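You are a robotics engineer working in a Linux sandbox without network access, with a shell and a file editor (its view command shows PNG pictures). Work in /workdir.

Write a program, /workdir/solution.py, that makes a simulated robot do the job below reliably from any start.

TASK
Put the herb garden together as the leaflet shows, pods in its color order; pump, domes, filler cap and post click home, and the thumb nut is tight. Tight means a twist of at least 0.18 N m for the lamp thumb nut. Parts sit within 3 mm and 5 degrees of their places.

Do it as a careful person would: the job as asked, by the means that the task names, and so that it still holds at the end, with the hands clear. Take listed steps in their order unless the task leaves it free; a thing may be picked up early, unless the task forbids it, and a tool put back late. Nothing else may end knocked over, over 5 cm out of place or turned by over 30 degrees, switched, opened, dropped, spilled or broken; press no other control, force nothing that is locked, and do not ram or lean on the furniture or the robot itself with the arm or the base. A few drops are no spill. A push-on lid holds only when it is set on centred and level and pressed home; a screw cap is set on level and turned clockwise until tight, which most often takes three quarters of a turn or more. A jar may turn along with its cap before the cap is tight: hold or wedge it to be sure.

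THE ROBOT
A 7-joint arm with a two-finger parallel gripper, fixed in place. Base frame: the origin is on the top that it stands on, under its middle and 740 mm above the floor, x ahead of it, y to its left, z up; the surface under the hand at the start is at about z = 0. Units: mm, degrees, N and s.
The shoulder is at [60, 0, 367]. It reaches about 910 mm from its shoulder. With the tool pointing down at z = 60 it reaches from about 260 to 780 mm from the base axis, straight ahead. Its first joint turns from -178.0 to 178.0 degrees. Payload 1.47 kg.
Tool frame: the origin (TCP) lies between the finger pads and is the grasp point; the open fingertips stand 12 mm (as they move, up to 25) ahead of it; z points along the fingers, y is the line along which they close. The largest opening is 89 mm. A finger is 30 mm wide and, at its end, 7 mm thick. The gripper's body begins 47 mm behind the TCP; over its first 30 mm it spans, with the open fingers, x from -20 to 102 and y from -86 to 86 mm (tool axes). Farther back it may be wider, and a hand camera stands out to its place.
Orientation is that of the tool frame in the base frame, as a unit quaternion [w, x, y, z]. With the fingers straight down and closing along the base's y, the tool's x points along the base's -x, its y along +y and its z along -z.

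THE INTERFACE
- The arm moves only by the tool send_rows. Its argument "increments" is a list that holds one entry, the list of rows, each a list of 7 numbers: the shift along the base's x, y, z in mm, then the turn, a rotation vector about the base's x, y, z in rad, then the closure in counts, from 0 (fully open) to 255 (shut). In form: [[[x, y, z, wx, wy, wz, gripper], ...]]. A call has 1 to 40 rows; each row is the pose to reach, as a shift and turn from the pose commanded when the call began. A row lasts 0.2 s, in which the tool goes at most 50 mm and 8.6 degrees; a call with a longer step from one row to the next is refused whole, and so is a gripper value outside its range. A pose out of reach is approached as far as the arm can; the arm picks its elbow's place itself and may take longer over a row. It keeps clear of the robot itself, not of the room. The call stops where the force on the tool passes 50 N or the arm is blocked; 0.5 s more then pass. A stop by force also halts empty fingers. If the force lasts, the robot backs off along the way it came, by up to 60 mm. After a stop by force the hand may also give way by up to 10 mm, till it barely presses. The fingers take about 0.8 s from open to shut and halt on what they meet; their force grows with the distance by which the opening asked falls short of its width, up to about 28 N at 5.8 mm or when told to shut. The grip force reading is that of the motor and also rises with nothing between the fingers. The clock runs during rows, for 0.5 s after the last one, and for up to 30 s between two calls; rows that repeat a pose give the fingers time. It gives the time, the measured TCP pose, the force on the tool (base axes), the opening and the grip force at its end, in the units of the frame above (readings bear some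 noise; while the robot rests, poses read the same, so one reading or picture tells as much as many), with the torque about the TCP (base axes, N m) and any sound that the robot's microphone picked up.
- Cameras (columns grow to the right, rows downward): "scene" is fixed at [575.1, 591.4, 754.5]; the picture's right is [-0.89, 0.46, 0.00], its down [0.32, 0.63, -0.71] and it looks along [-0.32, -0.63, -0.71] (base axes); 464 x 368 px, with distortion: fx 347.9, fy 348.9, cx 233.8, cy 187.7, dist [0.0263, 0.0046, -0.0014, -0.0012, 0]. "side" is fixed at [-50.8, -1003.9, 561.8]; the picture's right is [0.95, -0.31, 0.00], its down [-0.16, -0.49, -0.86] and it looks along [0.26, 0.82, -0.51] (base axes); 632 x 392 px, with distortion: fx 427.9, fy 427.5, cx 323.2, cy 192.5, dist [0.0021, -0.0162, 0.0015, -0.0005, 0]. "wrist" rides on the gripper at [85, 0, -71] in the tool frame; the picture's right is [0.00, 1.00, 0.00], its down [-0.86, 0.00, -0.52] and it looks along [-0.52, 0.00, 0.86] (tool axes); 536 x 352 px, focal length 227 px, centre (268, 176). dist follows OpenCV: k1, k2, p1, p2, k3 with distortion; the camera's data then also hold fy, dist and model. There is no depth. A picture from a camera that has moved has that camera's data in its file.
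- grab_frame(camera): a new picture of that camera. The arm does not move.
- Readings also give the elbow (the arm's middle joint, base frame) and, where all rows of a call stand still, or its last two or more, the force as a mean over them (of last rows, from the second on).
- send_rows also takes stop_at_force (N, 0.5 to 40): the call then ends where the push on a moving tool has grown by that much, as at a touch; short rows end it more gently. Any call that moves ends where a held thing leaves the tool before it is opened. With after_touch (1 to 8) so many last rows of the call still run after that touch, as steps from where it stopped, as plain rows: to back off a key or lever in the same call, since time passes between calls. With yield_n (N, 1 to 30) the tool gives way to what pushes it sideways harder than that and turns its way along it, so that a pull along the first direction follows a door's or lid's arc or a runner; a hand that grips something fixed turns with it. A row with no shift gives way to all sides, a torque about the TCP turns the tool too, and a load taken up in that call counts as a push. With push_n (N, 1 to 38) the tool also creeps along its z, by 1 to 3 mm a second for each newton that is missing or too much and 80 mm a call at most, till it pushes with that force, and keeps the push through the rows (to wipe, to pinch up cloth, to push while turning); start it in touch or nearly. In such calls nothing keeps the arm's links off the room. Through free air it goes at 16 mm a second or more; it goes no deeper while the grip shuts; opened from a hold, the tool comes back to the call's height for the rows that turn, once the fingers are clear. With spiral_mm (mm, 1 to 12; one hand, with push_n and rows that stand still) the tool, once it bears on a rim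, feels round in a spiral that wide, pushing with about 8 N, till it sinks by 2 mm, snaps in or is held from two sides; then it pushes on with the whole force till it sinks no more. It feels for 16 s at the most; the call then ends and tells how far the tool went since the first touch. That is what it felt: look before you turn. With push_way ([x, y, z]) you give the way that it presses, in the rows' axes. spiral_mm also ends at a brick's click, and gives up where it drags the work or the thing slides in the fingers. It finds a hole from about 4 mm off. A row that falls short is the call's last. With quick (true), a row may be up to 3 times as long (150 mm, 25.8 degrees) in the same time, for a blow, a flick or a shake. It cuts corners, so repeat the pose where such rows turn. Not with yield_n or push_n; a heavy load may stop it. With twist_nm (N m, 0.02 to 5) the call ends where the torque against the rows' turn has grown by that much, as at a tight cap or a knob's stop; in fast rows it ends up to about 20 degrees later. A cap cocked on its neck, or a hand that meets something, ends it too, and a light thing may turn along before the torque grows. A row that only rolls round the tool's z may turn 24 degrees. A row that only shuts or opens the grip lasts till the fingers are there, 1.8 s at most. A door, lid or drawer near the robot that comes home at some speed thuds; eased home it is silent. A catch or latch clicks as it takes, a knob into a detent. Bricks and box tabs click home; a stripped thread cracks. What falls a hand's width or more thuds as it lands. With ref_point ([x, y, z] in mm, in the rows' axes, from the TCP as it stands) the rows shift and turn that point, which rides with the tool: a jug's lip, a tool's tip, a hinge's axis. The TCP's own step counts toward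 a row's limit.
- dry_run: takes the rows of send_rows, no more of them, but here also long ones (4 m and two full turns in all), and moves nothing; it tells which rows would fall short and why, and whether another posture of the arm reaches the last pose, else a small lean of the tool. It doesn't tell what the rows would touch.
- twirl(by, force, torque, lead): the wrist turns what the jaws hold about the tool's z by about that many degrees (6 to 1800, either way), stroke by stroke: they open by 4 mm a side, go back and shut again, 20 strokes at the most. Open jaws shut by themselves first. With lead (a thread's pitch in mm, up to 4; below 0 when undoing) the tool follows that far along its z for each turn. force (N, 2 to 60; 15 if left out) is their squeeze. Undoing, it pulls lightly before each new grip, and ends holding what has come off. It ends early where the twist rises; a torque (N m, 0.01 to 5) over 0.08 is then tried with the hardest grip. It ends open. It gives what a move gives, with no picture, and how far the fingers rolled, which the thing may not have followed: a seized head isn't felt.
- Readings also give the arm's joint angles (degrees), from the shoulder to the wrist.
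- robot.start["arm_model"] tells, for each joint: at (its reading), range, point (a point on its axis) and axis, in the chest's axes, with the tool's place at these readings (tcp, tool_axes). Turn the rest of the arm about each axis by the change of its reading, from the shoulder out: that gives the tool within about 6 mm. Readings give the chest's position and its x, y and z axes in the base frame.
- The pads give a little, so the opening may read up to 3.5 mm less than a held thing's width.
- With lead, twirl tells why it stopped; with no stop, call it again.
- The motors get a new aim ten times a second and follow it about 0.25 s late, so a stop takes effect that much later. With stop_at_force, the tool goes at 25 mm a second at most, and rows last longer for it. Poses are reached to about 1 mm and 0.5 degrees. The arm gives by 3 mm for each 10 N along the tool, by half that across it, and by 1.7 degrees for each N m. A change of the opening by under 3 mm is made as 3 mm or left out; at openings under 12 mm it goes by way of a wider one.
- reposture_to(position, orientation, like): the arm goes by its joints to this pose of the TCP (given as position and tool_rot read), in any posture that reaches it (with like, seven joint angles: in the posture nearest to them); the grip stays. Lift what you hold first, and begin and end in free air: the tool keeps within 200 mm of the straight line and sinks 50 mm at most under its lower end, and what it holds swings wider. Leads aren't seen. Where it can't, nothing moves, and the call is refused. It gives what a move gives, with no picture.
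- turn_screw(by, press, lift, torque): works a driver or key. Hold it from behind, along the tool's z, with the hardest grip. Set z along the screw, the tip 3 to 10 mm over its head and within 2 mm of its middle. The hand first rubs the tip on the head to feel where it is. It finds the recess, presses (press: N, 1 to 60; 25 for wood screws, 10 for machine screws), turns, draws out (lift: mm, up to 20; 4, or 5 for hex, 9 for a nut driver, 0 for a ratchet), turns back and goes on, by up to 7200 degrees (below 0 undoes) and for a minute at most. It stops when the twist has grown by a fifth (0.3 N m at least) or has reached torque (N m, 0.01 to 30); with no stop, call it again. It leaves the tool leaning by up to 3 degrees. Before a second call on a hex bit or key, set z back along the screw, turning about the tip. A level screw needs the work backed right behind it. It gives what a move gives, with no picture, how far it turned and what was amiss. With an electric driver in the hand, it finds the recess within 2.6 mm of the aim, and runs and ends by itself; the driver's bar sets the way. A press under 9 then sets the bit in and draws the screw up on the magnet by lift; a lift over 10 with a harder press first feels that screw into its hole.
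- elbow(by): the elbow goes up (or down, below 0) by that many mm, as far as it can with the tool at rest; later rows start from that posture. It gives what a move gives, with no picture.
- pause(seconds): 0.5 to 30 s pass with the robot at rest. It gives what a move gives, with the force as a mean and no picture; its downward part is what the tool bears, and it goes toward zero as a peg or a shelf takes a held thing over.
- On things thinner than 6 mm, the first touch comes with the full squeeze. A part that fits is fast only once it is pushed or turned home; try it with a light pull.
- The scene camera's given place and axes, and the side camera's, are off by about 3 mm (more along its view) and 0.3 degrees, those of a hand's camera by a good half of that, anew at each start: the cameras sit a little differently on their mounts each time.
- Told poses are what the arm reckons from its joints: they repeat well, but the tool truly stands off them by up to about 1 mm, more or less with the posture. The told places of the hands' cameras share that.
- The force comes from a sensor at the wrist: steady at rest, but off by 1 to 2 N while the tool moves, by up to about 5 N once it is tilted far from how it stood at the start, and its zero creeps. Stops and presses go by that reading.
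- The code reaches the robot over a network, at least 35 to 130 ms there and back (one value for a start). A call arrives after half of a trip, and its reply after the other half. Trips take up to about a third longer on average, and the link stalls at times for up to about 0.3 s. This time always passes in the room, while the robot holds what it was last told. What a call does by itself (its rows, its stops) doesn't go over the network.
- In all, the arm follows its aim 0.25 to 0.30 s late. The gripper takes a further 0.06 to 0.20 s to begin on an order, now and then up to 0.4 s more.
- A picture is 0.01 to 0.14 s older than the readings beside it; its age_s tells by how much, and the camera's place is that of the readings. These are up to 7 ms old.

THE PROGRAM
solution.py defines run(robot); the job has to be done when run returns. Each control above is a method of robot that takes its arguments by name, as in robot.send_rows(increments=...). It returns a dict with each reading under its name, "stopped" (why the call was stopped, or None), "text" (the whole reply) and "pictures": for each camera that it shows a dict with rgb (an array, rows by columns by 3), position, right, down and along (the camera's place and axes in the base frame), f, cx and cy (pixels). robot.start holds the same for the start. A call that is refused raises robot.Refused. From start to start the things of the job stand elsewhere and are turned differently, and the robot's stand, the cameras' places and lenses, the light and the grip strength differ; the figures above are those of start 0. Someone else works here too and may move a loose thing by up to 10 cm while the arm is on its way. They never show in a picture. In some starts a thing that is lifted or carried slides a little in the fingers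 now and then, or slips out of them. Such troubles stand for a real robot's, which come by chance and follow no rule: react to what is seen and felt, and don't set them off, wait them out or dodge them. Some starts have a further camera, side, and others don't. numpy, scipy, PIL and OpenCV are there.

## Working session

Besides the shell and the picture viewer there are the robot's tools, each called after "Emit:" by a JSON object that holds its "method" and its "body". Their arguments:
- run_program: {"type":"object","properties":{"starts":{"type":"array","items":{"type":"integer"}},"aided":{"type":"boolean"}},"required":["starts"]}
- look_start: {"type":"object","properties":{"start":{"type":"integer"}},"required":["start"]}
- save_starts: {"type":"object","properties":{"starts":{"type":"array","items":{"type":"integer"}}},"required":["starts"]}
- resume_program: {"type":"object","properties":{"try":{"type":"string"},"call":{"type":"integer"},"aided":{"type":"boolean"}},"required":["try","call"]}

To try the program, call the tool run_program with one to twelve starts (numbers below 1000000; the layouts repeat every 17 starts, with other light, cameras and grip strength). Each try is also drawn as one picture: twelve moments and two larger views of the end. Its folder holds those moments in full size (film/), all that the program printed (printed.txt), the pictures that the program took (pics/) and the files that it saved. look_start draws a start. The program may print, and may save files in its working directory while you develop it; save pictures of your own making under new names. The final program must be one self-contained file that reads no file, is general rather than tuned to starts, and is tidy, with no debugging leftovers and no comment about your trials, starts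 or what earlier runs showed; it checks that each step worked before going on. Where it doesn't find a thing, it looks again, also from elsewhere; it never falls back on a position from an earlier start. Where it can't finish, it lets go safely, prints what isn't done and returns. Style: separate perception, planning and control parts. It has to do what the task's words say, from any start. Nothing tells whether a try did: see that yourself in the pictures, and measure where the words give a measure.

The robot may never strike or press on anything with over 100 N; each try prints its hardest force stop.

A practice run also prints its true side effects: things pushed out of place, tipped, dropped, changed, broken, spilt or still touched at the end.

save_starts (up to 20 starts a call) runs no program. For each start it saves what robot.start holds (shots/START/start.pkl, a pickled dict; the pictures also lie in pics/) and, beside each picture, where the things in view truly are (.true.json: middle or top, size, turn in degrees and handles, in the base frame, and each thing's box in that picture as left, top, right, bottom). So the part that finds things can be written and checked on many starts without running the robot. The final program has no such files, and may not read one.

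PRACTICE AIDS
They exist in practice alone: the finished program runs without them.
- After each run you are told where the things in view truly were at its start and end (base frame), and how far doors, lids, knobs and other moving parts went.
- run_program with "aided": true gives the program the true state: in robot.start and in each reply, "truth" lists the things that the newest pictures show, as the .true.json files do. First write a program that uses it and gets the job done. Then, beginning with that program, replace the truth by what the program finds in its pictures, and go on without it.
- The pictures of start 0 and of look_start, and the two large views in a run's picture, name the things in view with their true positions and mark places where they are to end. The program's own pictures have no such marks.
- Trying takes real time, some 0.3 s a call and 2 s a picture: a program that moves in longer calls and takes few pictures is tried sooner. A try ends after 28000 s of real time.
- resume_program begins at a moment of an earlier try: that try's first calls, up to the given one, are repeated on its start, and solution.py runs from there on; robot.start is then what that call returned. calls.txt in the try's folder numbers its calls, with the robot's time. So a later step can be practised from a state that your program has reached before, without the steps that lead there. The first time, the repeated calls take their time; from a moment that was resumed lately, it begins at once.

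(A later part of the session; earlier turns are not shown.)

View /workdir/v/s.png

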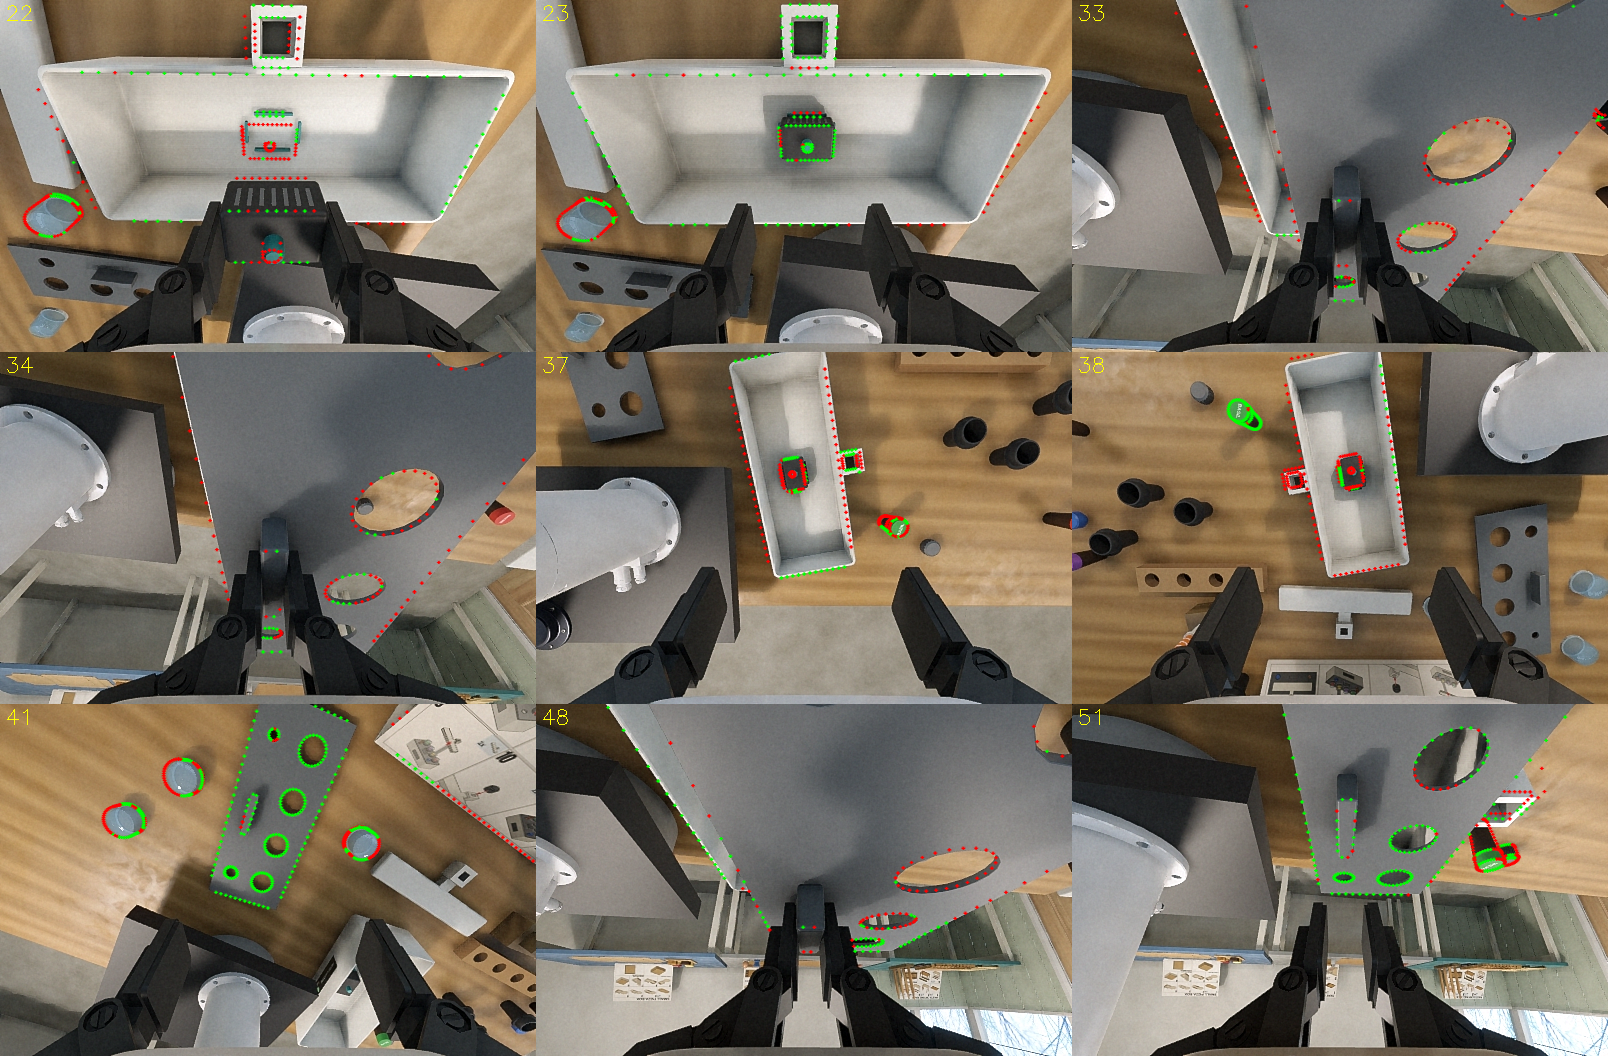

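```bash
cd /workdir && cat src/c_perc.py
```

```text
# =============================================================================
# 2. Perception
# =============================================================================

# Each paint's range of hue (None: neutral), saturation and brightness.
PAINTS = {
    "white": (None, (-1, 0.17), (0.36, 2)),
    "grey": (None, (-1, 0.19), (0.11, 0.58)),
    "dark": (None, (-1, 0.24), (0.05, 0.42)),
    "black": (None, (-1, 0.42), (-1, 0.21)),
    "metal": (None, (-1, 0.28), (0.15, 2)),
    "brown": (None, (-1, 2), (-1, 0.27)),
    "hole": (None, (-1, 2), (-1, 0.3)),
    "wood": ((24, 43), (0.3, 0.78), (0.1, 2)),
    "lit wood": ((24, 43), (0.3, 0.72), (0.2, 2)),
    "shade": (None, (-1, 0.24), (0.27, 2)),
    "sky": ((160, 228), (0.05, 0.42), (0.36, 2)),
    "blue": ((205, 240), (0.45, 2), (0.12, 2)),
    "teal": ((155, 196), (0.3, 2), (0.12, 2)),
    "green": ((95, 148), (0.33, 2), (0.15, 2)),
    "purple": ((252, 310), (0.27, 2), (0.15, 2)),
    "yellow": ((43, 66), (0.58, 2), (0.25, 2)),
    "red": ((-14, 14), (0.42, 2), (0.2, 2)),
    "orange": ((14, 31), (0.63, 2), (0.25, 2)),
}
IN_SHADE = {"white": "shade"}       # what a paint may look like where little light falls
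WOOD_TINT = np.array([1.29, 1.0, 0.64])


def within(values, low, high, softness):
    """1 well inside a range, 0 well outside of it."""
    return np.clip(np.minimum(values - low, high - values) / (2 * softness) + 0.5, 0, 1)


def paint_map(rgb, paint):
    """How well each pixel of a picture (values 0 to 1) fits a paint."""
    if paint == "print":    # white with fine lines all over it
        paper = paint_map(rgb, "white")
        lines = cv2.morphologyEx(rgb[..., 1], cv2.MORPH_BLACKHAT, np.ones((5, 5), np.uint8)) > 0.06
        inked = cv2.GaussianBlur(np.float32(lines) * cv2.dilate(paper, np.ones((5, 5), np.uint8)), (0, 0), 14)
        return np.minimum(inked / 0.05, 1) * np.minimum(2 * cv2.GaussianBlur(paper, (0, 0), 4), 1)
    hue, saturation, value = cv2.split(cv2.cvtColor(rgb, cv2.COLOR_RGB2HSV))
    saturation = saturation * value / (value + 0.03)
    hues, saturations, values = PAINTS[paint]
    if hues is None:    # shade is bluish, so a cool tint counts for less
        fit, saturation = 1.0, saturation * (1 - 0.55 * within(hue, 150, 260, 15))
    else:
        half = (hues[1] - hues[0]) / 2
        fit = within(wrap(hue - hues[0] - half), -half, half, 3)
    return fit * within(saturation, *saturations, 0.04) * within(value, *values, 0.04)


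class Mount:
    """What is learnt about the hand camera: how it sits against what it is told to, and its colour balance."""

    def __init__(self):
        self.error = np.zeros(6)
        self.balance = np.ones(3, np.float32)

    def balance_on_wood(self, pictures):
        """Takes the colour cast out, by the wooden top that fills much of the pictures."""
        pixels = np.vstack([np.asarray(picture["rgb"], np.float32)[::4, ::4].reshape(-1, 3) for picture in pictures])
        hue, saturation, value = cv2.cvtColor(pixels[None], cv2.COLOR_RGB2HSV)[0].T
        wood = pixels[(hue > 15) & (hue < 50) & (saturation > 0.35) & (value > 50)]
        if len(wood) > 500:
            self.balance = np.clip(WOOD_TINT / np.median(wood / wood[:, 1:2], axis=0), 0.8, 1.25).astype(np.float32)


class View:
    """One picture of the hand camera, with the gripper as it stood."""

    def __init__(self, picture, tool, opening, mount):
        axes = np.c_[picture["right"], picture["down"], picture["along"]]
        self.told = pose(picture["position"], Rotation.from_matrix(axes).as_matrix())
        self.focal, self.centre = picture["f"], np.array([picture["cx"], picture["cy"]]) - 0.5
        self.rgb = np.minimum(np.asarray(picture["rgb"], np.float32) / 255 * mount.balance, 1)
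        self.lab = cv2.GaussianBlur(cv2.cvtColor(self.rgb, cv2.COLOR_RGB2Lab), (0, 0), 0.6)
        self.size = np.array(self.rgb.shape[1::-1])
        self.tool, self.mount = tool, mount
        self.gripper = Thing(gripper_kind(round(opening)), tool)
        self.framed = np.zeros(self.rgb.shape[:2], bool)
        self.framed[2:-16, 2:-2] = True
        self.open = self.framed & ~self._covered()
        self.maps = {}

    @property
    def camera(self):
        return self.told @ nudge(self.mount.error)

    @property
    def eye(self):
        return self.camera[:3, 3]

    def from_tool(self):
        """The same view with the tool's frame in place of the base frame."""
        own = copy.copy(self)
        own.told, own.tool, own.gripper = inverse(self.tool) @ self.told, np.eye(4), Thing(self.gripper.kind, np.eye(4))
        return own

    def _covered(self):
        """Mask of the pixels that show the gripper."""
        width, height = self.size
        columns, rows = np.meshgrid(np.arange(0, width, 2) + 0.5, np.arange(0, height, 2) + 0.5)
        rays = np.c_[(np.c_[columns.ravel(), rows.ravel()] - self.centre) / self.focal, np.ones(rows.size)]
        back = inverse(self.tool) @ self.camera
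        covered = self.gripper.kind.shape.hides(carry(back, 400 * rays), carry(back, 25 * rays), 1.0)
        return cv2.resize(covered.reshape(rows.shape).astype(np.uint8), (width, height), None, 0, 0, 0).astype(bool)

    def project(self, points):
        camera = self.camera
        local = (np.asarray(points) - camera[:3, 3]) @ camera[:3, :3]
        return self.focal * local[..., :2] / np.maximum(local[..., 2:], 1e-3) + self.centre

    def index(self, points):
        """Row and column of the pixels that show the points; those outside fall on the masked border."""
        pixels = np.clip(self.project(points) + 0.5, 0, self.size - 1).astype(np.int32)
        return pixels[..., 1], pixels[..., 0]

    def shows(self, points):
        return self.open[self.index(points)]

    def fit_of(self, paints):
        """How well each pixel fits any of the paints; 0 where the gripper is."""
        if paints not in self.maps:
            if len(self.maps) > 5:
                self.maps.clear()
            self.maps[paints] = np.max([paint_map(self.rgb, paint) for paint in paints], axis=0) * self.open
        return self.maps[paints]

    def sample(self, image, pixels):
        pixels = pixels.astype(np.float32)
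        return cv2.remap(image, pixels[..., 0], pixels[..., 1], cv2.INTER_CUBIC, borderMode=cv2.BORDER_REPLICATE)


# ---- Measuring a pose by edges ----------------------------------------------

def hidden_by(things, target, points, eye):
    """Which of the points on a target some of the things hide from the eye."""
    hidden = np.zeros(len(points), bool)
    way = target.middle - eye
    for thing in things:
        nearest = eye + np.clip((thing.middle - eye) @ way / (way @ way), 0, 1) * way
        if np.linalg.norm(thing.middle - nearest) < thing.kind.radius + target.kind.radius:
            hidden |= thing.hides(points, eye, -0.3 if thing is target else 0.3)
    return hidden


class Edges:
    """A thing's edge points as one view should show them, and the picture's edges near each."""

    def __init__(self, view, thing, others, on_gripper=False):
        camera = view.camera
        eye = camera[:3, 3]
        points, tangents = thing.kind.shape.outline(carry(inverse(thing.pose), eye))
        points, tangents = carry(thing.pose, points), tangents @ thing.pose[:3, :3].T
        depth = (points - eye) @ camera[:3, 2]
        along = view.project(points + tangents) - view.project(points)
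        keep = (depth > 30) & (np.linalg.norm(along, axis=1) * depth > 0.25 * view.focal)
        keep &= view.framed[view.index(points)]
        if not on_gripper:
            behind = keep & ~view.shows(points)
            keep[behind] = (depth[behind] < 135) & ~view.gripper.hides(points[behind], eye, -1.5)
        keep[keep] = ~hidden_by([thing, *(other for other in others if other is not thing)], thing, points[keep], eye)
        self.view, self.points, self.tangents = view, points[keep], tangents[keep]
        self.pixels, self.along = view.project(self.points), unit(along[keep])
        self.normals = np.c_[-self.along[:, 1], self.along[:, 0]]
        local = np.c_[view.focal * self.normals, -(self.normals * (self.pixels - view.centre)).sum(axis=1)]
        self.slopes = (local / depth[keep, None]) @ camera[:3, :3].T

    def gains(self, frame):
        """Pixels that each point moves across its edge for each mm and degree along and about a frame's axes."""
        moments = np.cross(self.points - frame[:3, 3], self.slopes)
        return np.c_[self.slopes @ frame[:3, :3], np.radians(moments @ frame[:3, :3])]

    def marks(self, reach):
        """Offsets (pixels) and strengths (0 to 1) of the picture's edges across each point."""
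        steps = np.arange(-reach - 1, reach + 1.1, 0.5)
        if not len(self.points):
            return np.zeros((2, 0, len(steps) - 4))
        line = self.pixels[:, None] + steps[:, None] * self.normals[:, None]
        left, middle, right = (self.view.sample(self.view.lab, line + s * self.along[:, None]) for s in (-1, 0, 1))
        mean = (left + middle + right) / 3
        across = np.linalg.norm(mean[:, 2:] - mean[:, :-2], axis=2)
        along = np.linalg.norm(right - left, axis=2)[:, 2:-2] / 2
        before, here, after = across[:, :-2], across[:, 1:-1] + 1e-6, across[:, 2:]
        offsets = steps[2:-2] + 0.25 * np.clip((after - before) / np.maximum(2 * here - before - after, 1e-6), -1, 1)
        strongest = cv2.dilate(here, np.ones((1, 11), np.uint8))
        strength = here ** 2 / (here ** 2 + 2.0 ** 2) * np.clip(1 - (along / here) ** 2, 0, 1)
        strength *= np.minimum(2.5 * here / strongest, 1) ** 2
        return offsets, strength * ((here >= after) & (here > before))


def nearest_marks(edges, width):
    """Offset and weight of the picture's edge that each point belongs to."""
    offsets, strengths = (np.vstack(part) for part in zip(*(e.marks(3) for e in edges)))
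    weights = strengths * np.exp(-0.5 * (offsets / width) ** 2)
    best = np.arange(len(weights)), weights.argmax(axis=1)
    return offsets[best], weights[best]


def best_shift(edges, frame, doubt):
    """Tries a grid of motions within the doubt; gives the one that lies best on edges and the grid's steps."""
    gains = np.vstack([e.gains(frame) for e in edges])
    gain = np.sqrt((gains ** 2).mean(axis=0)) * 1.5
    counts = np.minimum(np.floor(gain * doubt / 0.8), 8).astype(int)
    counts[np.argsort(gain * doubt)[:3]] = 0
    steps = doubt / np.maximum(counts, 1)
    grid = np.array(list(itertools.product(*(np.arange(-n, n + 1) for n in counts)))) * steps
    moves = grid @ gains.T
    reach = int(min(np.abs(moves).max() + 2, 40))
    width = max(0.7, 0.5 * (gain * steps * (counts > 0)).max())
    strengths = np.vstack([e.marks(reach)[1] for e in edges])
    spread = np.zeros_like(strengths)
    for shift in range(-int(5 * width), int(5 * width) + 1):
        spread = np.maximum(spread, np.roll(strengths, shift, axis=1) * np.exp(-0.5 * (shift / 2 / width) ** 2))
    columns = np.clip(np.round(2 * (moves + reach)), 0, spread.shape[1] - 1).astype(int)
    scores = spread[np.arange(len(gains)), columns].mean(axis=1)
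    scores -= 0.02 * ((grid / np.maximum(doubt, 1e-9)) ** 2).sum(axis=1)
    return grid[scores.argmax()], np.where(counts > 0, steps, doubt), width


class Fit:
    """How a model lies on the pictures: the share of its edge points that met an edge, and their number."""

    def __init__(self, support=0.0, count=0):
        self.support, self.count = support, count


def align(things, views, others, frame, doubt):
    """Moves a rigid group of things onto the pictures' edges.

    doubt tells how far (mm, degrees) the group may be off along and about the frame's axes.
    """
    doubt, moved = np.array(doubt, float), np.zeros(6)
    starts = [thing.pose for thing in things]

    def edges_after(motion):
        for thing, start in zip(things, starts):
            thing.pose = frame @ nudge(motion) @ inverse(frame) @ start
        return [Edges(view, thing, [*things, *others]) for view in views for thing in things]

    left, width = doubt, np.inf
    for _ in range(3):
        edges = edges_after(moved)
        if sum(len(e.points) for e in edges) < 8:
            return Fit()
        if width > 0.7:
            shift, left, width = best_shift(edges, frame @ pose(moved[:3]), left)
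            moved = moved + shift
    stiffness = np.diag((0.6 / np.maximum(doubt, 1e-4)) ** 2)
    for width in (1.2, 0.8, 0.6):
        edges = edges_after(moved)
        if sum(len(e.points) for e in edges) < 8:
            return Fit()
        gains = np.vstack([e.gains(frame @ pose(moved[:3])) for e in edges])
        offsets, weights = nearest_marks(edges, width)
        normal = gains.T @ (gains * weights[:, None]) + stiffness
        moved = moved + np.linalg.solve(normal, gains.T @ (weights * offsets) - stiffness @ moved)
    edges_after(moved)
    return Fit(weights.mean(), len(weights))


def likeness_of(thing, view, others):
    """A kind that has a thing's edges exactly where a view shows them, in the tool's frame. The edges that
    other things hide stay as they are modelled."""
    edges, shape = Edges(view, thing, []), Shape().box(0, 0, 0, 0)
    offsets, weights = nearest_marks([edges], 1.0)
    hidden = hidden_by(others, thing, edges.points, view.eye)
    points = edges.points + edges.slopes * (offsets * ~hidden / (edges.slopes ** 2).sum(axis=1))[:, None]
    keep = hidden | (weights > 0.25)
    shape.edge(carry(inverse(view.tool), points[keep]), edges.tangents[keep] @ view.tool[:3, :3])
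    return Kind(thing.kind.name, shape)


def level_frame(thing):
    return pose(thing.middle)


def level_doubt(thing, shift, degrees):
    """Doubt about a thing that rests on something level; a standing round one has no turn to find."""
    spins = thing.kind.period == 0 and abs(thing.pose[2, 2]) > 0.9
    return shift, shift, 0, 0, 0, 0 if spins else degrees


def calibrate(mount, things, views, others):
    """Finds the camera's mounting error from the open fingers and from things that many views show."""
    prior = np.r_[0.2 / np.array([2, 2, 2.5, 0.25, 0.25, 0.25]), np.full(3 * len(things), 0.02)]
    for width, finger_width in ((2.5, 0), (1.5, 0), (1.0, 0), (0.7, 0), (0.7, 2), (0.6, 1.2), (0.6, 0.8), (0.6, 0.6)):
        sights = [(Edges(view, thing, others), width, number) for number, thing in enumerate(things) for view in views]
        if finger_width:
            sights += [(Edges(view, Thing(OPEN_FINGERS, view.tool), [], True), finger_width, None)
                       for view in views[::2]]
        normal, pull = np.diag(prior ** 2), -prior ** 2 * np.r_[mount.error, np.zeros(3 * len(things))]
        for edges, reach, number in sights:
            gains = np.zeros((len(edges.points), len(prior)))
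            gains[:, :6] = -edges.gains(edges.view.camera)
            if number is not None:
                gains[:, 6 + 3 * number:9 + 3 * number] = edges.gains(level_frame(things[number]))[:, (0, 1, 5)]
            offsets, weights = nearest_marks([edges], reach)
            normal, pull = normal + gains.T @ (gains * weights[:, None]), pull + gains.T @ (weights * offsets)
        step = np.linalg.solve(normal, pull)
        mount.error = mount.error + step[:6]
        for thing, (x, y, yaw) in zip(things, step[6:].reshape(-1, 3)):
            frame = level_frame(thing)
            thing.pose = frame @ upright(x, y, 0, yaw) @ inverse(frame) @ thing.pose


# ---- Finding things by their paint ------------------------------------------

def painted_part(kind):
    """The kind without its unpainted solids, and without those that mirror the table while it stands."""
    shape = Shape()
    shape.boxes = [box for box in kind.shape.boxes if box[-1] not in (None, "metal")]
    shape.cones = [cone for cone in kind.shape.cones if cone[-1]]
    return Kind(kind.name, shape)


class Template:
    """A kind in its stance over the origin: spots that show its paints, and spots round it that don't."""

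    def __init__(self, kind):
        painted, rest, rng = painted_part(kind), kind.stance, np.random.default_rng(0)
        middle = carry(rest, painted.middle)
        self.kind, self.rest = kind, shifted(rest, (-middle[0], -middle[1], 0))
        self.middle, self.radius = np.array([0, 0, middle[2]]), painted.radius
        self.period = kind.period if abs(rest[2, 2]) > 0.99 else 360
        thing = Thing(painted, self.rest)
        points, paints = painted.shape.skin(np.clip(self.radius / 16, 2.5, 9))
        keep = np.ones(len(points), bool)
        for x, y, radius, _ in kind.shape.bores:
            keep &= np.hypot(points[:, 0] - x, points[:, 1] - y) > radius + 2
        points, paints = carry(self.rest, points[keep]), paints[keep]
        nudges = 1.2 * np.array([(1, 0, 0), (-1, 0, 0), (0, 1, 0), (0, -1, 0)])
        on_top = ~thing.hides(points, 1e5 * UP) & np.all([self._over(thing, points + n) for n in nudges], axis=0)

        def some(spots, count):
            return spots[rng.permutation(len(spots))[:count]]

        tops = [paint for paint in sorted(set(paints[on_top])) if (paints[on_top] == paint).sum() > 1]
        self.paints = tuple(sorted(set(paints)))
        self.groups = [((paint,), some(points[on_top & (paints == paint)], 30), 0.55 / len(tops)) for paint in tops]
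        self.groups.append((self.paints, some(self.middle + 0.9 * (points - self.middle), 40), 0.45))
        margin = max(9, self.radius / 8)
        around = points[rng.integers(len(points), size=3000)] + rng.uniform(-margin, margin, (3000, 3)) * (1, 1, 0)
        around = around[(thing.distance(around) > 0.4 * margin) & ~self._over(thing, around)]
        slants = [turn("z", heading) @ (250, 0, 500) for heading in range(0, 360, 45)]
        backed = np.sum([thing.hides(around - slant, around + slant) for slant in slants], axis=0)
        around = around[backed <= np.median(backed)]
        self.groups.append((tuple(tops), some(around, 50), -0.6))
        if kind.shape.bores:
            mouths = carry(self.rest, [(x, y, z) for x, y, _, z in kind.shape.bores])
            rims = [(x, y, z) + (radius + 3) * turn("z", heading)[:, 0]
                    for x, y, radius, z in kind.shape.bores for heading in range(0, 360, 60)]
            self.groups += [(tuple(tops), mouths, -0.25), (tuple(tops), carry(self.rest, rims), 0.25)]
        self.width = float(np.ptp(points[:, :2], axis=0).min())

    @staticmethod
    def _over(thing, points):
        """Which points lie over or under the thing."""
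        return thing.hides(points * (1, 1, 0) - 5 * UP, 1e5 * UP, 0.0)

    def pose_at(self, place, yaw):
        return pose(place, turn("z", yaw)) @ self.rest

    def sights(self, places, views, others):
        """For each view: the places at which it may show the thing, and how much it counts there."""
        result, middles = [], places + self.middle
        for view in views:
            eye = view.eye
            if self.radius > 60:
                near = unit(middles - eye) @ view.camera[:3, 2] > 0.5
            else:
                near = view.shows(middles)
                for thing in others:
                    near[near] = ~thing.hides(middles[near], eye)
            if near.any():
                result.append((view, near, (300 / np.linalg.norm(middles[near] - eye, axis=1)) ** 3))
        return result

    def match(self, places, yaw, sights, groups=None):
        """How well the views' colours fit the thing at each of the places; about 0.8 for a true one."""
        score = np.zeros(len(places))
        for paints, spots, share in groups or self.groups:
            fitting, shown = np.full(len(places), 0.005 if share < 0 else 0.0), np.full(len(places), 0.01)
            for view, near, weight in sights:
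                index = view.index(places[near, None] + spots @ turn("z", yaw).T)
                fitting[near] += weight * view.fit_of(paints)[index].mean(axis=1)
                shown[near] += weight * view.open[index].mean(axis=1)
            score += share * fitting / shown
        return score

    def proposals(self, views, others, places, step, count):
        """The best matches among a grid of places, as (match, pose)."""
        core = self.middle + 0.2 * self.width * np.array([(1, 0, 0), (-1, 0, 0), (0, 1, 0), (0, -1, 0), (0, 0, 0)])
        places = places[self.match(places, 0, self.sights(places, views, []), [(self.paints, core, 1.0)]) > 0.25]
        sights = self.sights(places, views, others)
        turn_step = float(np.clip(np.degrees(1.6 * step / self.radius), 6, 20))
        yaws = np.arange(0, self.period or 1, turn_step)
        matches = np.array([self.match(places, yaw, sights) for yaw in yaws])
        found = []
        while matches.size and len(found) < count and matches.max() > 0.2:
            row, column = np.unravel_index(matches.argmax(), matches.shape)
            found.append(self._sharpen(places[column], yaws[row], step, turn_step, views, others))
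            close = np.linalg.norm(places - places[column], axis=1) < 0.6 * self.width
            matches[np.ix_(np.abs(wrap(yaws - yaws[row], self.period or 360)) < 40, close)] = 0
        return found

    def _sharpen(self, place, yaw, step, turn_step, views, others):
        shifts = np.linspace(-step, step, 5)
        places = place + np.array([(x, y, 0) for x in shifts for y in shifts])
        sights = self.sights(places, views, others)
        yaws = yaw + np.linspace(-turn_step, turn_step, 5) if self.period else [0.0]
        matches = np.array([self.match(places, one, sights) for one in yaws])
        row, column = np.unravel_index(matches.argmax(), matches.shape)
        return matches.max(), self.pose_at(places[column], yaws[row])


@functools.lru_cache(maxsize=None)
def template_of(kind):
    return Template(kind)


class Sighting:
    """A thing that the pictures may show, and how good the evidence is."""

    def __init__(self, thing, match, fit):
        self.thing, self.match, self.fit = thing, match, fit
        self.score = match + fit.support


def grid_of(centre, radius, step):
    """Level grid of places round a centre."""
    line = span(-radius, radius, step)
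    grid = np.stack(np.meshgrid(line, line, [0.0]), axis=-1).reshape(-1, 3)
    return centre + grid[np.hypot(grid[:, 0], grid[:, 1]) <= radius]


def views_of(thing, views):
    return [view for view in views if view.shows(carry(thing.pose, thing.kind.skin[::7])).any()]


def search(template, views, scene, count):
    """Sightings of a kind that stands on the table as the kit is laid out, best first."""
    step, others = float(np.clip(template.width / 8, 3.5, 16)), scene.blinds
    places = scene.vacant(grid_of(np.zeros(3), 1000, step))
    sightings = []
    for match, frame in template.proposals(views, others, places, step, count):
        thing = Thing(template.kind, frame)
        doubt = level_doubt(thing, max(1.5 * step, template.radius / 5), 8)
        fit = align([thing], views_of(thing, views), others, level_frame(thing), doubt)
        sightings.append(Sighting(thing, match, fit))
    return sorted(sightings, key=lambda sighting: -sighting.score)
```

```bash
cd /workdir && cat src/b_kit.py | sed -n 1,239p; grep -h survey runs/04[25]_*/log.txt | cut -c1-200
```

```text
class Kind:
    """A sort of thing: its shape, its symmetry, where the fingers may take it, and how it comes to rest.

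    period   turn about its z after which it looks the same (0 if it is round)
    bands    (heading, width, x, y, lowest, highest): the jaws close to that width across that
             heading, on the line x, y between those heights
    spares   further bands, which do for moving it about but not for fitting it
    topples  (axis, degrees) by which it may lie turned after a fall
    stance   its pose when it stands as the kit is laid out
    """

    def __init__(self, name, shape, period=360, bands=(), spares=(), topples=(), stance=np.eye(4)):
        self.name, self.shape, self.period = name, shape, period
        self.bands, self.spares, self.topples, self.stance = bands, spares, topples, stance
        self.low, self.high = shape.bounds()
        self.middle = (self.low + self.high) / 2
        self.radius = float(np.linalg.norm(self.high - self.low)) / 2

    def rests(self):
        """Its poses at rest over the table: the stance, then the toppled ones."""
        toppled = [pose(rot=turn(axis, degrees)) for axis, degrees in self.topples]
        return [self.stance, *(raised(frame, -carry(frame, self.shape.skin(3)[0])[:, 2].min()) for frame in toppled)]

    def skin(self):
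        return self.shape.skin(np.clip(self.radius / 8, 5, 14))[0]

    def spins(self):
        """The turns about its z that leave it the same."""
        return [upright(0, 0, 0, yaw) for yaw in np.arange(0, 360, self.period or 15)]


class Thing:
    """A thing of some kind at some pose."""

    def __init__(self, kind, frame):
        self.kind, self.pose = kind, frame

    @property
    def middle(self):
        return carry(self.pose, self.kind.middle)

    @property
    def stands(self):
        return self.pose[2, 2] > 0.9

    @property
    def rest(self):
        """The number of its kind's rest that is nearest to how it lies."""
        return int(np.argmax([max((rest @ spin)[2, :3] @ self.pose[2, :3] for spin in self.kind.spins)
                              for rest in self.kind.rests]))

    def distance(self, points):
        return self.kind.shape.distance(carry(inverse(self.pose), points))

    def hides(self, points, eye, grow=-0.3):
        back = inverse(self.pose)
        return self.kind.shape.hides(carry(back, points), carry(back, eye), grow)


POD_PLACES = (-108.0, -36.0, 36.0, 108.0)
POD_ROW, FRONT_ROW, SOCKET = 22.0, -35.0, 81.0
POLE = np.array([-110.0, 175.0])
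POD_COLOURS = ("green", "purple", "yellow", "red")


def tank_shape():
    """The tank with the post's socket at its back, the label at its front and the pump's cradle on its floor."""
    shape = Shape().painted("white").box(307, 126, 0, 11).box(32, 32, 0, 86, y=SOCKET).bore(10, 86, y=SOCKET)
    for s in (-1, 1):
        shape.box(309, 4, 3, 87.3, y=s * 63).box(4, 129, 3, 87.3, x=s * 153)
    shape.painted(None).box(124, 1, 23, 57, y=-65)
    for s in (-1, 1):
        for length, width, x, y, counts in ((39, 2.8, 0, s * 20.1 - 5, (5, 0)), (2.8, 23.4, s * 28, -5, (0, 4))):
            shape.box(length, width, 11, 15.9, x, y).frame(length, width, 15.9, x, y, counts, contour=1)
            shape.frame(length, width, 11, x, y, counts, contour=-1)
        shape.line((s * 59.7, -65.3, 25.7), (s * 59.7, -65.3, 54.4), 5)
        shape.line((-60, -65.3, 40 + s * 14.4), (60, -65.3, 40 + s * 14.4), 10)
    shape.frame(310.2, 130.2, 87.3, counts=(24, 12), contour=1).frame(302, 122.1, 87.3, counts=(24, 12), contour=-1)
    shape.frame(306, 125.6, 0, counts=(12, 0), contour=-1).corners(32, 32, 0, 86, y=SOCKET)
    return shape.frame(32, 32, 86, y=SOCKET, contour=1).frame(20.6, 20.6, 86, y=SOCKET)


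def deck_shape():
    shape = Shape().painted("grey").box(310, 130, 9, 13).box(60, 12, 13, 35, y=FRONT_ROW)
    shape.painted(None).box(300, 120, 0, 9)
    for x, y, radius in [(x, POD_ROW, 18.7) for x in POD_PLACES] + [(-108, FRONT_ROW, 6.8), (108, FRONT_ROW, 11.1)]:
        shape.bore(radius, 13, x, y).ring(radius, 13, x, y, count=int(radius + 8))
    return shape.frame(310, 130, 13, counts=(24, 12)).frame(59, 11, 35, y=FRONT_ROW, counts=(6, 2))


def lamp_shape():
    shape = Shape().painted("white").box(260, 48, 0, 16, y=-59).box(24, 20, 0, 16, y=-25.5).box(32, 32, 0, 24)
    shape.frame(259, 47, 15.5, y=-59, counts=(16, 6)).frame(259, 47, 0.5, y=-59, counts=(16, 6))
    return shape.bore(7, 24).frame(32, 32, 24).frame(15, 15, 24, counts=(4, 4)).frame(32, 32, 0).corners(32, 32, 0, 24)


def pump_shape():
    shape = Shape().painted("dark").box(52, 36, 1.2, 29).box(49, 33, 0, 30)
    shape.frame(51.2, 35.4, 29.4, counts=(10, 8)).frame(51.2, 35.4, 0.8, counts=(10, 8)).corners(51, 35, 0, 29)
    return shape.painted("teal").cone(4.3, 30, 4.3, 40, limb=2).ring(4.2, 40, count=12)


def basket_shape():
    shape = Shape().painted("black").cone(14, 0, 18, 42, limb=8).cone(24.5, 42, 24.5, 45).cone(20, 45, 20, 57, limb=3)
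    return shape.ring(14, 0).ring(24.5, 42, count=40).ring(24.5, 45, count=40).ring(19.4, 57.3).ring(16.8, 57.5)


def pod_shape(colour):
    shape = Shape().painted("brown").cone(11, 0, 14, 50, limb=10).ring(10.8, 0)
    return shape.painted(colour).cone(15, 50, 15, 64, limb=4).ring(15, 50).ring(15, 64)


def dome_shape():
    shape = Shape().painted("sky").cone(23.5, 0, 23.5, 25.5, limb=8).cone(23.5, 25.5, 20, 33.5).cone(20, 33.5, 12, 36.9)
    return shape.fillet(23.5, 37, 11.5).ring(23.6, 0, count=48).ring(23.6, 4.2, count=48)


def cap_shape():
    shape = Shape().painted("blue").cone(10.5, 0, 10.5, 8.6, limb=2).cone(16, 8.6, 16, 21.8, limb=4)
    return shape.cone(16, 21.8, 14.2, 24).ring(10.5, 0, count=20).ring(16, 8.6).ring(16, 21.8).ring(14.2, 24)


def gauge_shape():
    shape = Shape().cone(4, 0, 7, 8).cone(11.1, 60.5, 11.1, 63).painted("white").cone(7, 8, 7, 60.5, limb=10)
    shape.ring(7, 8, count=20).ring(11.1, 61, count=24).ring(11.1, 63, count=16).ring(6.3, 98.5, count=20)
    for z in (72, 81, 90):
        shape.ring(6.3, z, count=10)
    return shape.painted("orange").cone(6.3, 63, 6.3, 98.5, limb=6)


def nut_shape():
    shape = Shape().painted("grey").cone(15, 0, 15, 18.7, limb=4).cone(15, 18.7, 12.1, 22)
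    return shape.ring(15, 0).ring(15, 18.7).ring(12.1, 22).ring(4.6, 0, count=16)


def post_shape():
    shape = Shape().painted("metal").box(20, 20, 0, 166.5).box(14, 14, 167.5, 190.4)
    shape.painted("sky").box(20, 20, 166.5, 167.5).box(14, 14, 190.4, 191.4).cone(3.8, 191.4, 3.8, 203.5, limb=2)
    shape.corners(19.5, 19.5, 0, 167.5, count=12).frame(19.5, 19.5, 167.5).frame(19.5, 19.5, 0, counts=(10, 10))
    return shape.corners(13.5, 13.5, 167.5, 191.6).frame(13.5, 13.5, 191.6, counts=(4, 4)).ring(3, 204, count=12)


def holder_shape():
    shape = Shape().box(120, 60, 0, 38, x=30).box(36, 36, 38, 62)
    shape.frame(120, 60, 38, x=30, counts=(12, 8)).frame(120, 60, 0, x=30, counts=(12, 8))
    return shape.corners(120, 60, 0, 38, x=30).frame(36, 36, 62).corners(36, 36, 38, 62, count=3)


def rack_shape():
    shape = Shape().box(232, 48, 0, 30)
    for x in RACK_PLACES:
        shape.ring(13, 30, x, count=20).bore(13, 30, x)
    return shape.frame(232, 48, 30, counts=(16, 5)).frame(232, 48, 0, counts=(16, 5))


def stand_shape():
    """The robot's own plate, foot, column and pole."""
    shape = Shape().box(280, 350, 58, 100, y=45).cone(130, 0, 130, 22).cone(100, 22, 100, 58)
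    return shape.cone(66, 100, 66, 430, x=60).cone(30, 100, 30, 1200, *POLE)


def fingertip(opening):
    """How far the fingertips stand ahead of the TCP."""
    return float(np.sqrt(55 ** 2 - (opening / 2 - 9) ** 2) - 30)


@functools.lru_cache(maxsize=None)
def gripper_kind(opening):
    """The gripper and its camera in the tool's frame, for an opening in whole mm."""
    shape, tip, inner = Shape(), fingertip(opening), opening / 2
    knuckle = max(inner + 42, 62)
    for s in (-1, 1):
        shape.box(30, 7.5, tip - 16, tip, y=s * (inner + 3.75)).box(30, 10, tip - 40, tip - 16, y=s * (inner + 5))
        shape.box(24, 22, tip - 62, tip - 38, y=s * (inner + 13)).box(20, 36, -66, tip - 55, y=s * (inner + 24))
    shape.box(18, 2 * knuckle, -80, -52).box(48, 104, -77, -47, x=3).box(74, 104, -150, -77)
    shape.box(24, 40, -125, -80, x=-46).box(50, 40, -112, -84, x=55)
    return Kind("gripper", shape.box(36, 42, -105, -60, x=94))


def open_fingers_shape():
    """The edges of the fully open fingers that stand out against the background, in the tool's frame."""
    shape = Shape().box(74, 104, -150, -77)
    for s in (-1, 1):
        shape.line((-14, s * 44.2, -22), (-14, s * 44.2, 6)).line((-11, s * 44.45, 11), (9, s * 44.45, 11))
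        shape.line((14, s * 53.65, -26), (14, s * 53.65, -8)).line((14, s * 47.3, 12), (14, s * 51, 12), 5)
    return shape


RACK_PLACES = (-88.5, -29.5, 29.5, 88.5)
RACK_FLOOR = 5.0
LEAFLET_SIZE = (422.0, 302.0)

TANK = Kind("tank", tank_shape())
DECK = Kind("deck", deck_shape(), 360,
            [(heading, 12, x, FRONT_ROW, 16, 35) for heading in (0, 180) for x in (0, -16, 16)],
            [(heading, 60, 0, FRONT_ROW, 16, 35) for heading in (90, 270)])
LAMP = Kind("lamp", lamp_shape(), 360, [(heading, 32, 0, 0, 4, 24) for heading in (90, 270)],
            [(heading, 48, 0, -59, 3, 16) for heading in (0, 180)])
PUMP = Kind("pump", pump_shape(), 180, [(0, 36, 0, 0, 15, 30), (90, 52, 0, 0, 12, 30)],
            [(0, 36, 0, 0, 4, 24), (90, 52, 0, 0, 4, 24)], [("x", 90), ("y", 90), ("x", 145)])
BASKET = Kind("basket", basket_shape(), 0, [(0, 40, 0, 0, 46.5, 57)], [(0, 34, 0, 0, 12, 30)], [("y", 79), ("y", 180)])
PODS = {colour: Kind(colour + " pod", pod_shape(colour), 0, [(0, 30, 0, 0, 54.5, 64)], [(0, 27, 0, 0, 20, 40)],
                     [("y", 85.4), ("y", 180)]) for colour in POD_COLOURS}
DOME = Kind("dome", dome_shape(), 0, [(0, 47, 0, 0, 6, 24)], [], [("y", 90), ("y", 180)])
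CAP = Kind("filler cap", cap_shape(), 0, [(0, 32, 0, 0, 10.5, 22)], [(0, 32, 0, 0, 8.8, 15)],
           [("y", 90), ("y", 57.4), ("y", 180)])
NUT = Kind("thumb nut", nut_shape(), 0, [(0, 30, 0, 0, 4, 18)], [(0, 30, 0, 0, 1, 10), (0, 30, 0, 0, 11, 19)],
           [("y", 90), ("y", 180)])
GAUGE = Kind("gauge", gauge_shape(), 0, [(0, 15, 0, 0, 74, 98)], [], [("y", 85.5)], upright(0, 0, 8))
POST = Kind("post", post_shape(), 90, [(0, 20, 0, 0, 144, 167)], [(0, 20, 0, 0, 95, 120)],
            [("y", 90)], upright(0, 0, 42))
HOLDER = Kind("holder", holder_shape())
RACK = Kind("rack", rack_shape(), 180)
RACK_HOLE = Kind("hole", Shape().painted("hole").cone(13, 29.5, 13, 30).ring(13, 30), 0)
LEAFLET = Kind("leaflet", Shape().painted("print").box(*LEAFLET_SIZE, -3, 0).frame(*LEAFLET_SIZE, 0, counts=(30, 24)),
               stance=pose((0, 0, 134.5), turn("x", 60)))
LEAFLET_PROP = Kind("leaflet's prop",
                    Shape().box(LEAFLET_SIZE[0], 45, 0, 266, y=97).box(LEAFLET_SIZE[0], 75, 0, 130, y=38))
WALL = Kind("wall", Shape().box(4000, 200, -100, 1500, y=100))
OPEN_FINGERS = Kind("fingers", open_fingers_shape())
STAND = Kind("stand", stand_shape())
TABLE = Kind("table", Shape().box(4000, 4000, -100, 0))

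# How many there are of each kind.
KIT = {LEAFLET: 1, TANK: 1, DECK: 1, LAMP: 1, PUMP: 1, BASKET: 4, **{pod: 1 for pod in PODS.values()},
       DOME: 4, CAP: 1, NUT: 1, GAUGE: 1, POST: 1, RACK: 1, HOLDER: 1}
LARGE, SMALL = (LEAFLET, TANK, DECK, LAMP), (PUMP, BASKET, *PODS.values(), DOME, CAP, NUT)
IN_HOLDER = {POST: POST.stance, GAUGE: upright(65, 0) @ GAUGE.stance}

# The heights of the flat tops on which a part may rest.
FLOORS = {TABLE: (0.0,), TANK: (11.0, 87.3), DECK: (13.0,), LAMP: (16.0,), RACK: (RACK_FLOOR, 30.0), HOLDER: (38.0,)}

# Where the leaflet's fifth panel draws the pods' caps, on the sheet.
LEAFLET_PODS = np.array([(-169.0, 5.0, 0), (-155.3, 0.3, 0), (-141.6, -4.4, 0), (-127.9, -9.1, 0)])
[  40  155] survey 14 pics lack [] ['green pod', 'purple pod', 'yellow pod', 'red pod'] mount [-0.75, 0.61, 2.13, -0.12, -0.08, -0.08]
[  37  147] survey 14 pics lack [] ['green pod', 'purple pod', 'yellow pod', 'red pod'] mount [-0.7, -1.23, 1.58, -0.13, 0.22, 0.07]
[  38  151] survey 14 pics lack [] ['green pod', 'purple pod', 'yellow pod', 'red pod'] mount [-0.89, -0.34, 1.65, -0.04, -0.12, -0.27]
[  35  156] survey 14 pics lack [] ['green pod', 'purple pod', 'yellow pod', 'red pod'] mount [1.85, -1.34, 2.45, 0.07, 0.03, 0.02]
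[  38  138] survey 14 pics lack [] ['green pod', 'purple pod', 'yellow pod', 'red pod'] mount [-1.2, -1.43, -1.41, -0.15, -0.03, 0.01]
[  39  160] survey 14 pics lack [] ['green pod', 'purple pod', 'yellow pod', 'red pod'] mount [0.02, 0.23, -0.4, -0.05, -0.1, -0.06]
[  37  143] survey 13 pics lack [] ['green pod', 'purple pod', 'yellow pod', 'red pod'] mount [0.39, -0.05, 1.42, -0.02, 0.03, -0.19]
[  43  161] survey 14 pics lack [] ['green pod', 'purple pod', 'yellow pod', 'red pod'] mount [-0.55, -0.96, 2.02, -0.02, 0.14, -0.15]
[  38  149] survey 14 pics lack [] ['green pod', 'purple pod', 'yellow pod', 'red pod'] mount [-1.19, 0.58, 3.66, 0.02, 0.19, 0.22]
[  76  174] survey 17 pics lack [] ['green pod', 'purple pod', 'yellow pod', 'red pod'] mount [-1.44, 1.11, -1.22, 0.11, -0.08, -0.3]
[  35  138] survey 14 pics lack [] ['green pod', 'purple pod', 'yellow pod', 'red pod'] mount [0.89, 1.41, 0.3, 0.07, -0.08, -0.22]
[  42  131] survey 14 pics lack [] ['green pod', 'purple pod', 'yellow pod', 'red pod'] mount [0.14, -0.28, 1.75, -0.04, -0.04, 0.17]
[  43  155] survey 14 pics lack [] ['green pod', 'purple pod', 'yellow pod', 'red pod'] mount [1.13, 0.85, 0.93, 0.3, 0.19, -0.01]
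[  44  151] survey 15 pics lack [] ['green pod', 'purple pod', 'yellow pod', 'red pod'] mount [0.31, 0.19, 0.26, 0.04, 0.0, -0.07]
[  39  139] survey 14 pics lack [] ['green pod', 'purple pod', 'yellow pod', 'red pod'] mount [-0.96, 1.31, 3.68, -0.02, 0.08, -0.09]
[  38  141] survey 14 pics lack [] ['green pod', 'purple pod', 'yellow pod', 'red pod'] mount [-1.13, -0.98, -3.76, -0.0, 0.14, 0.06]
```

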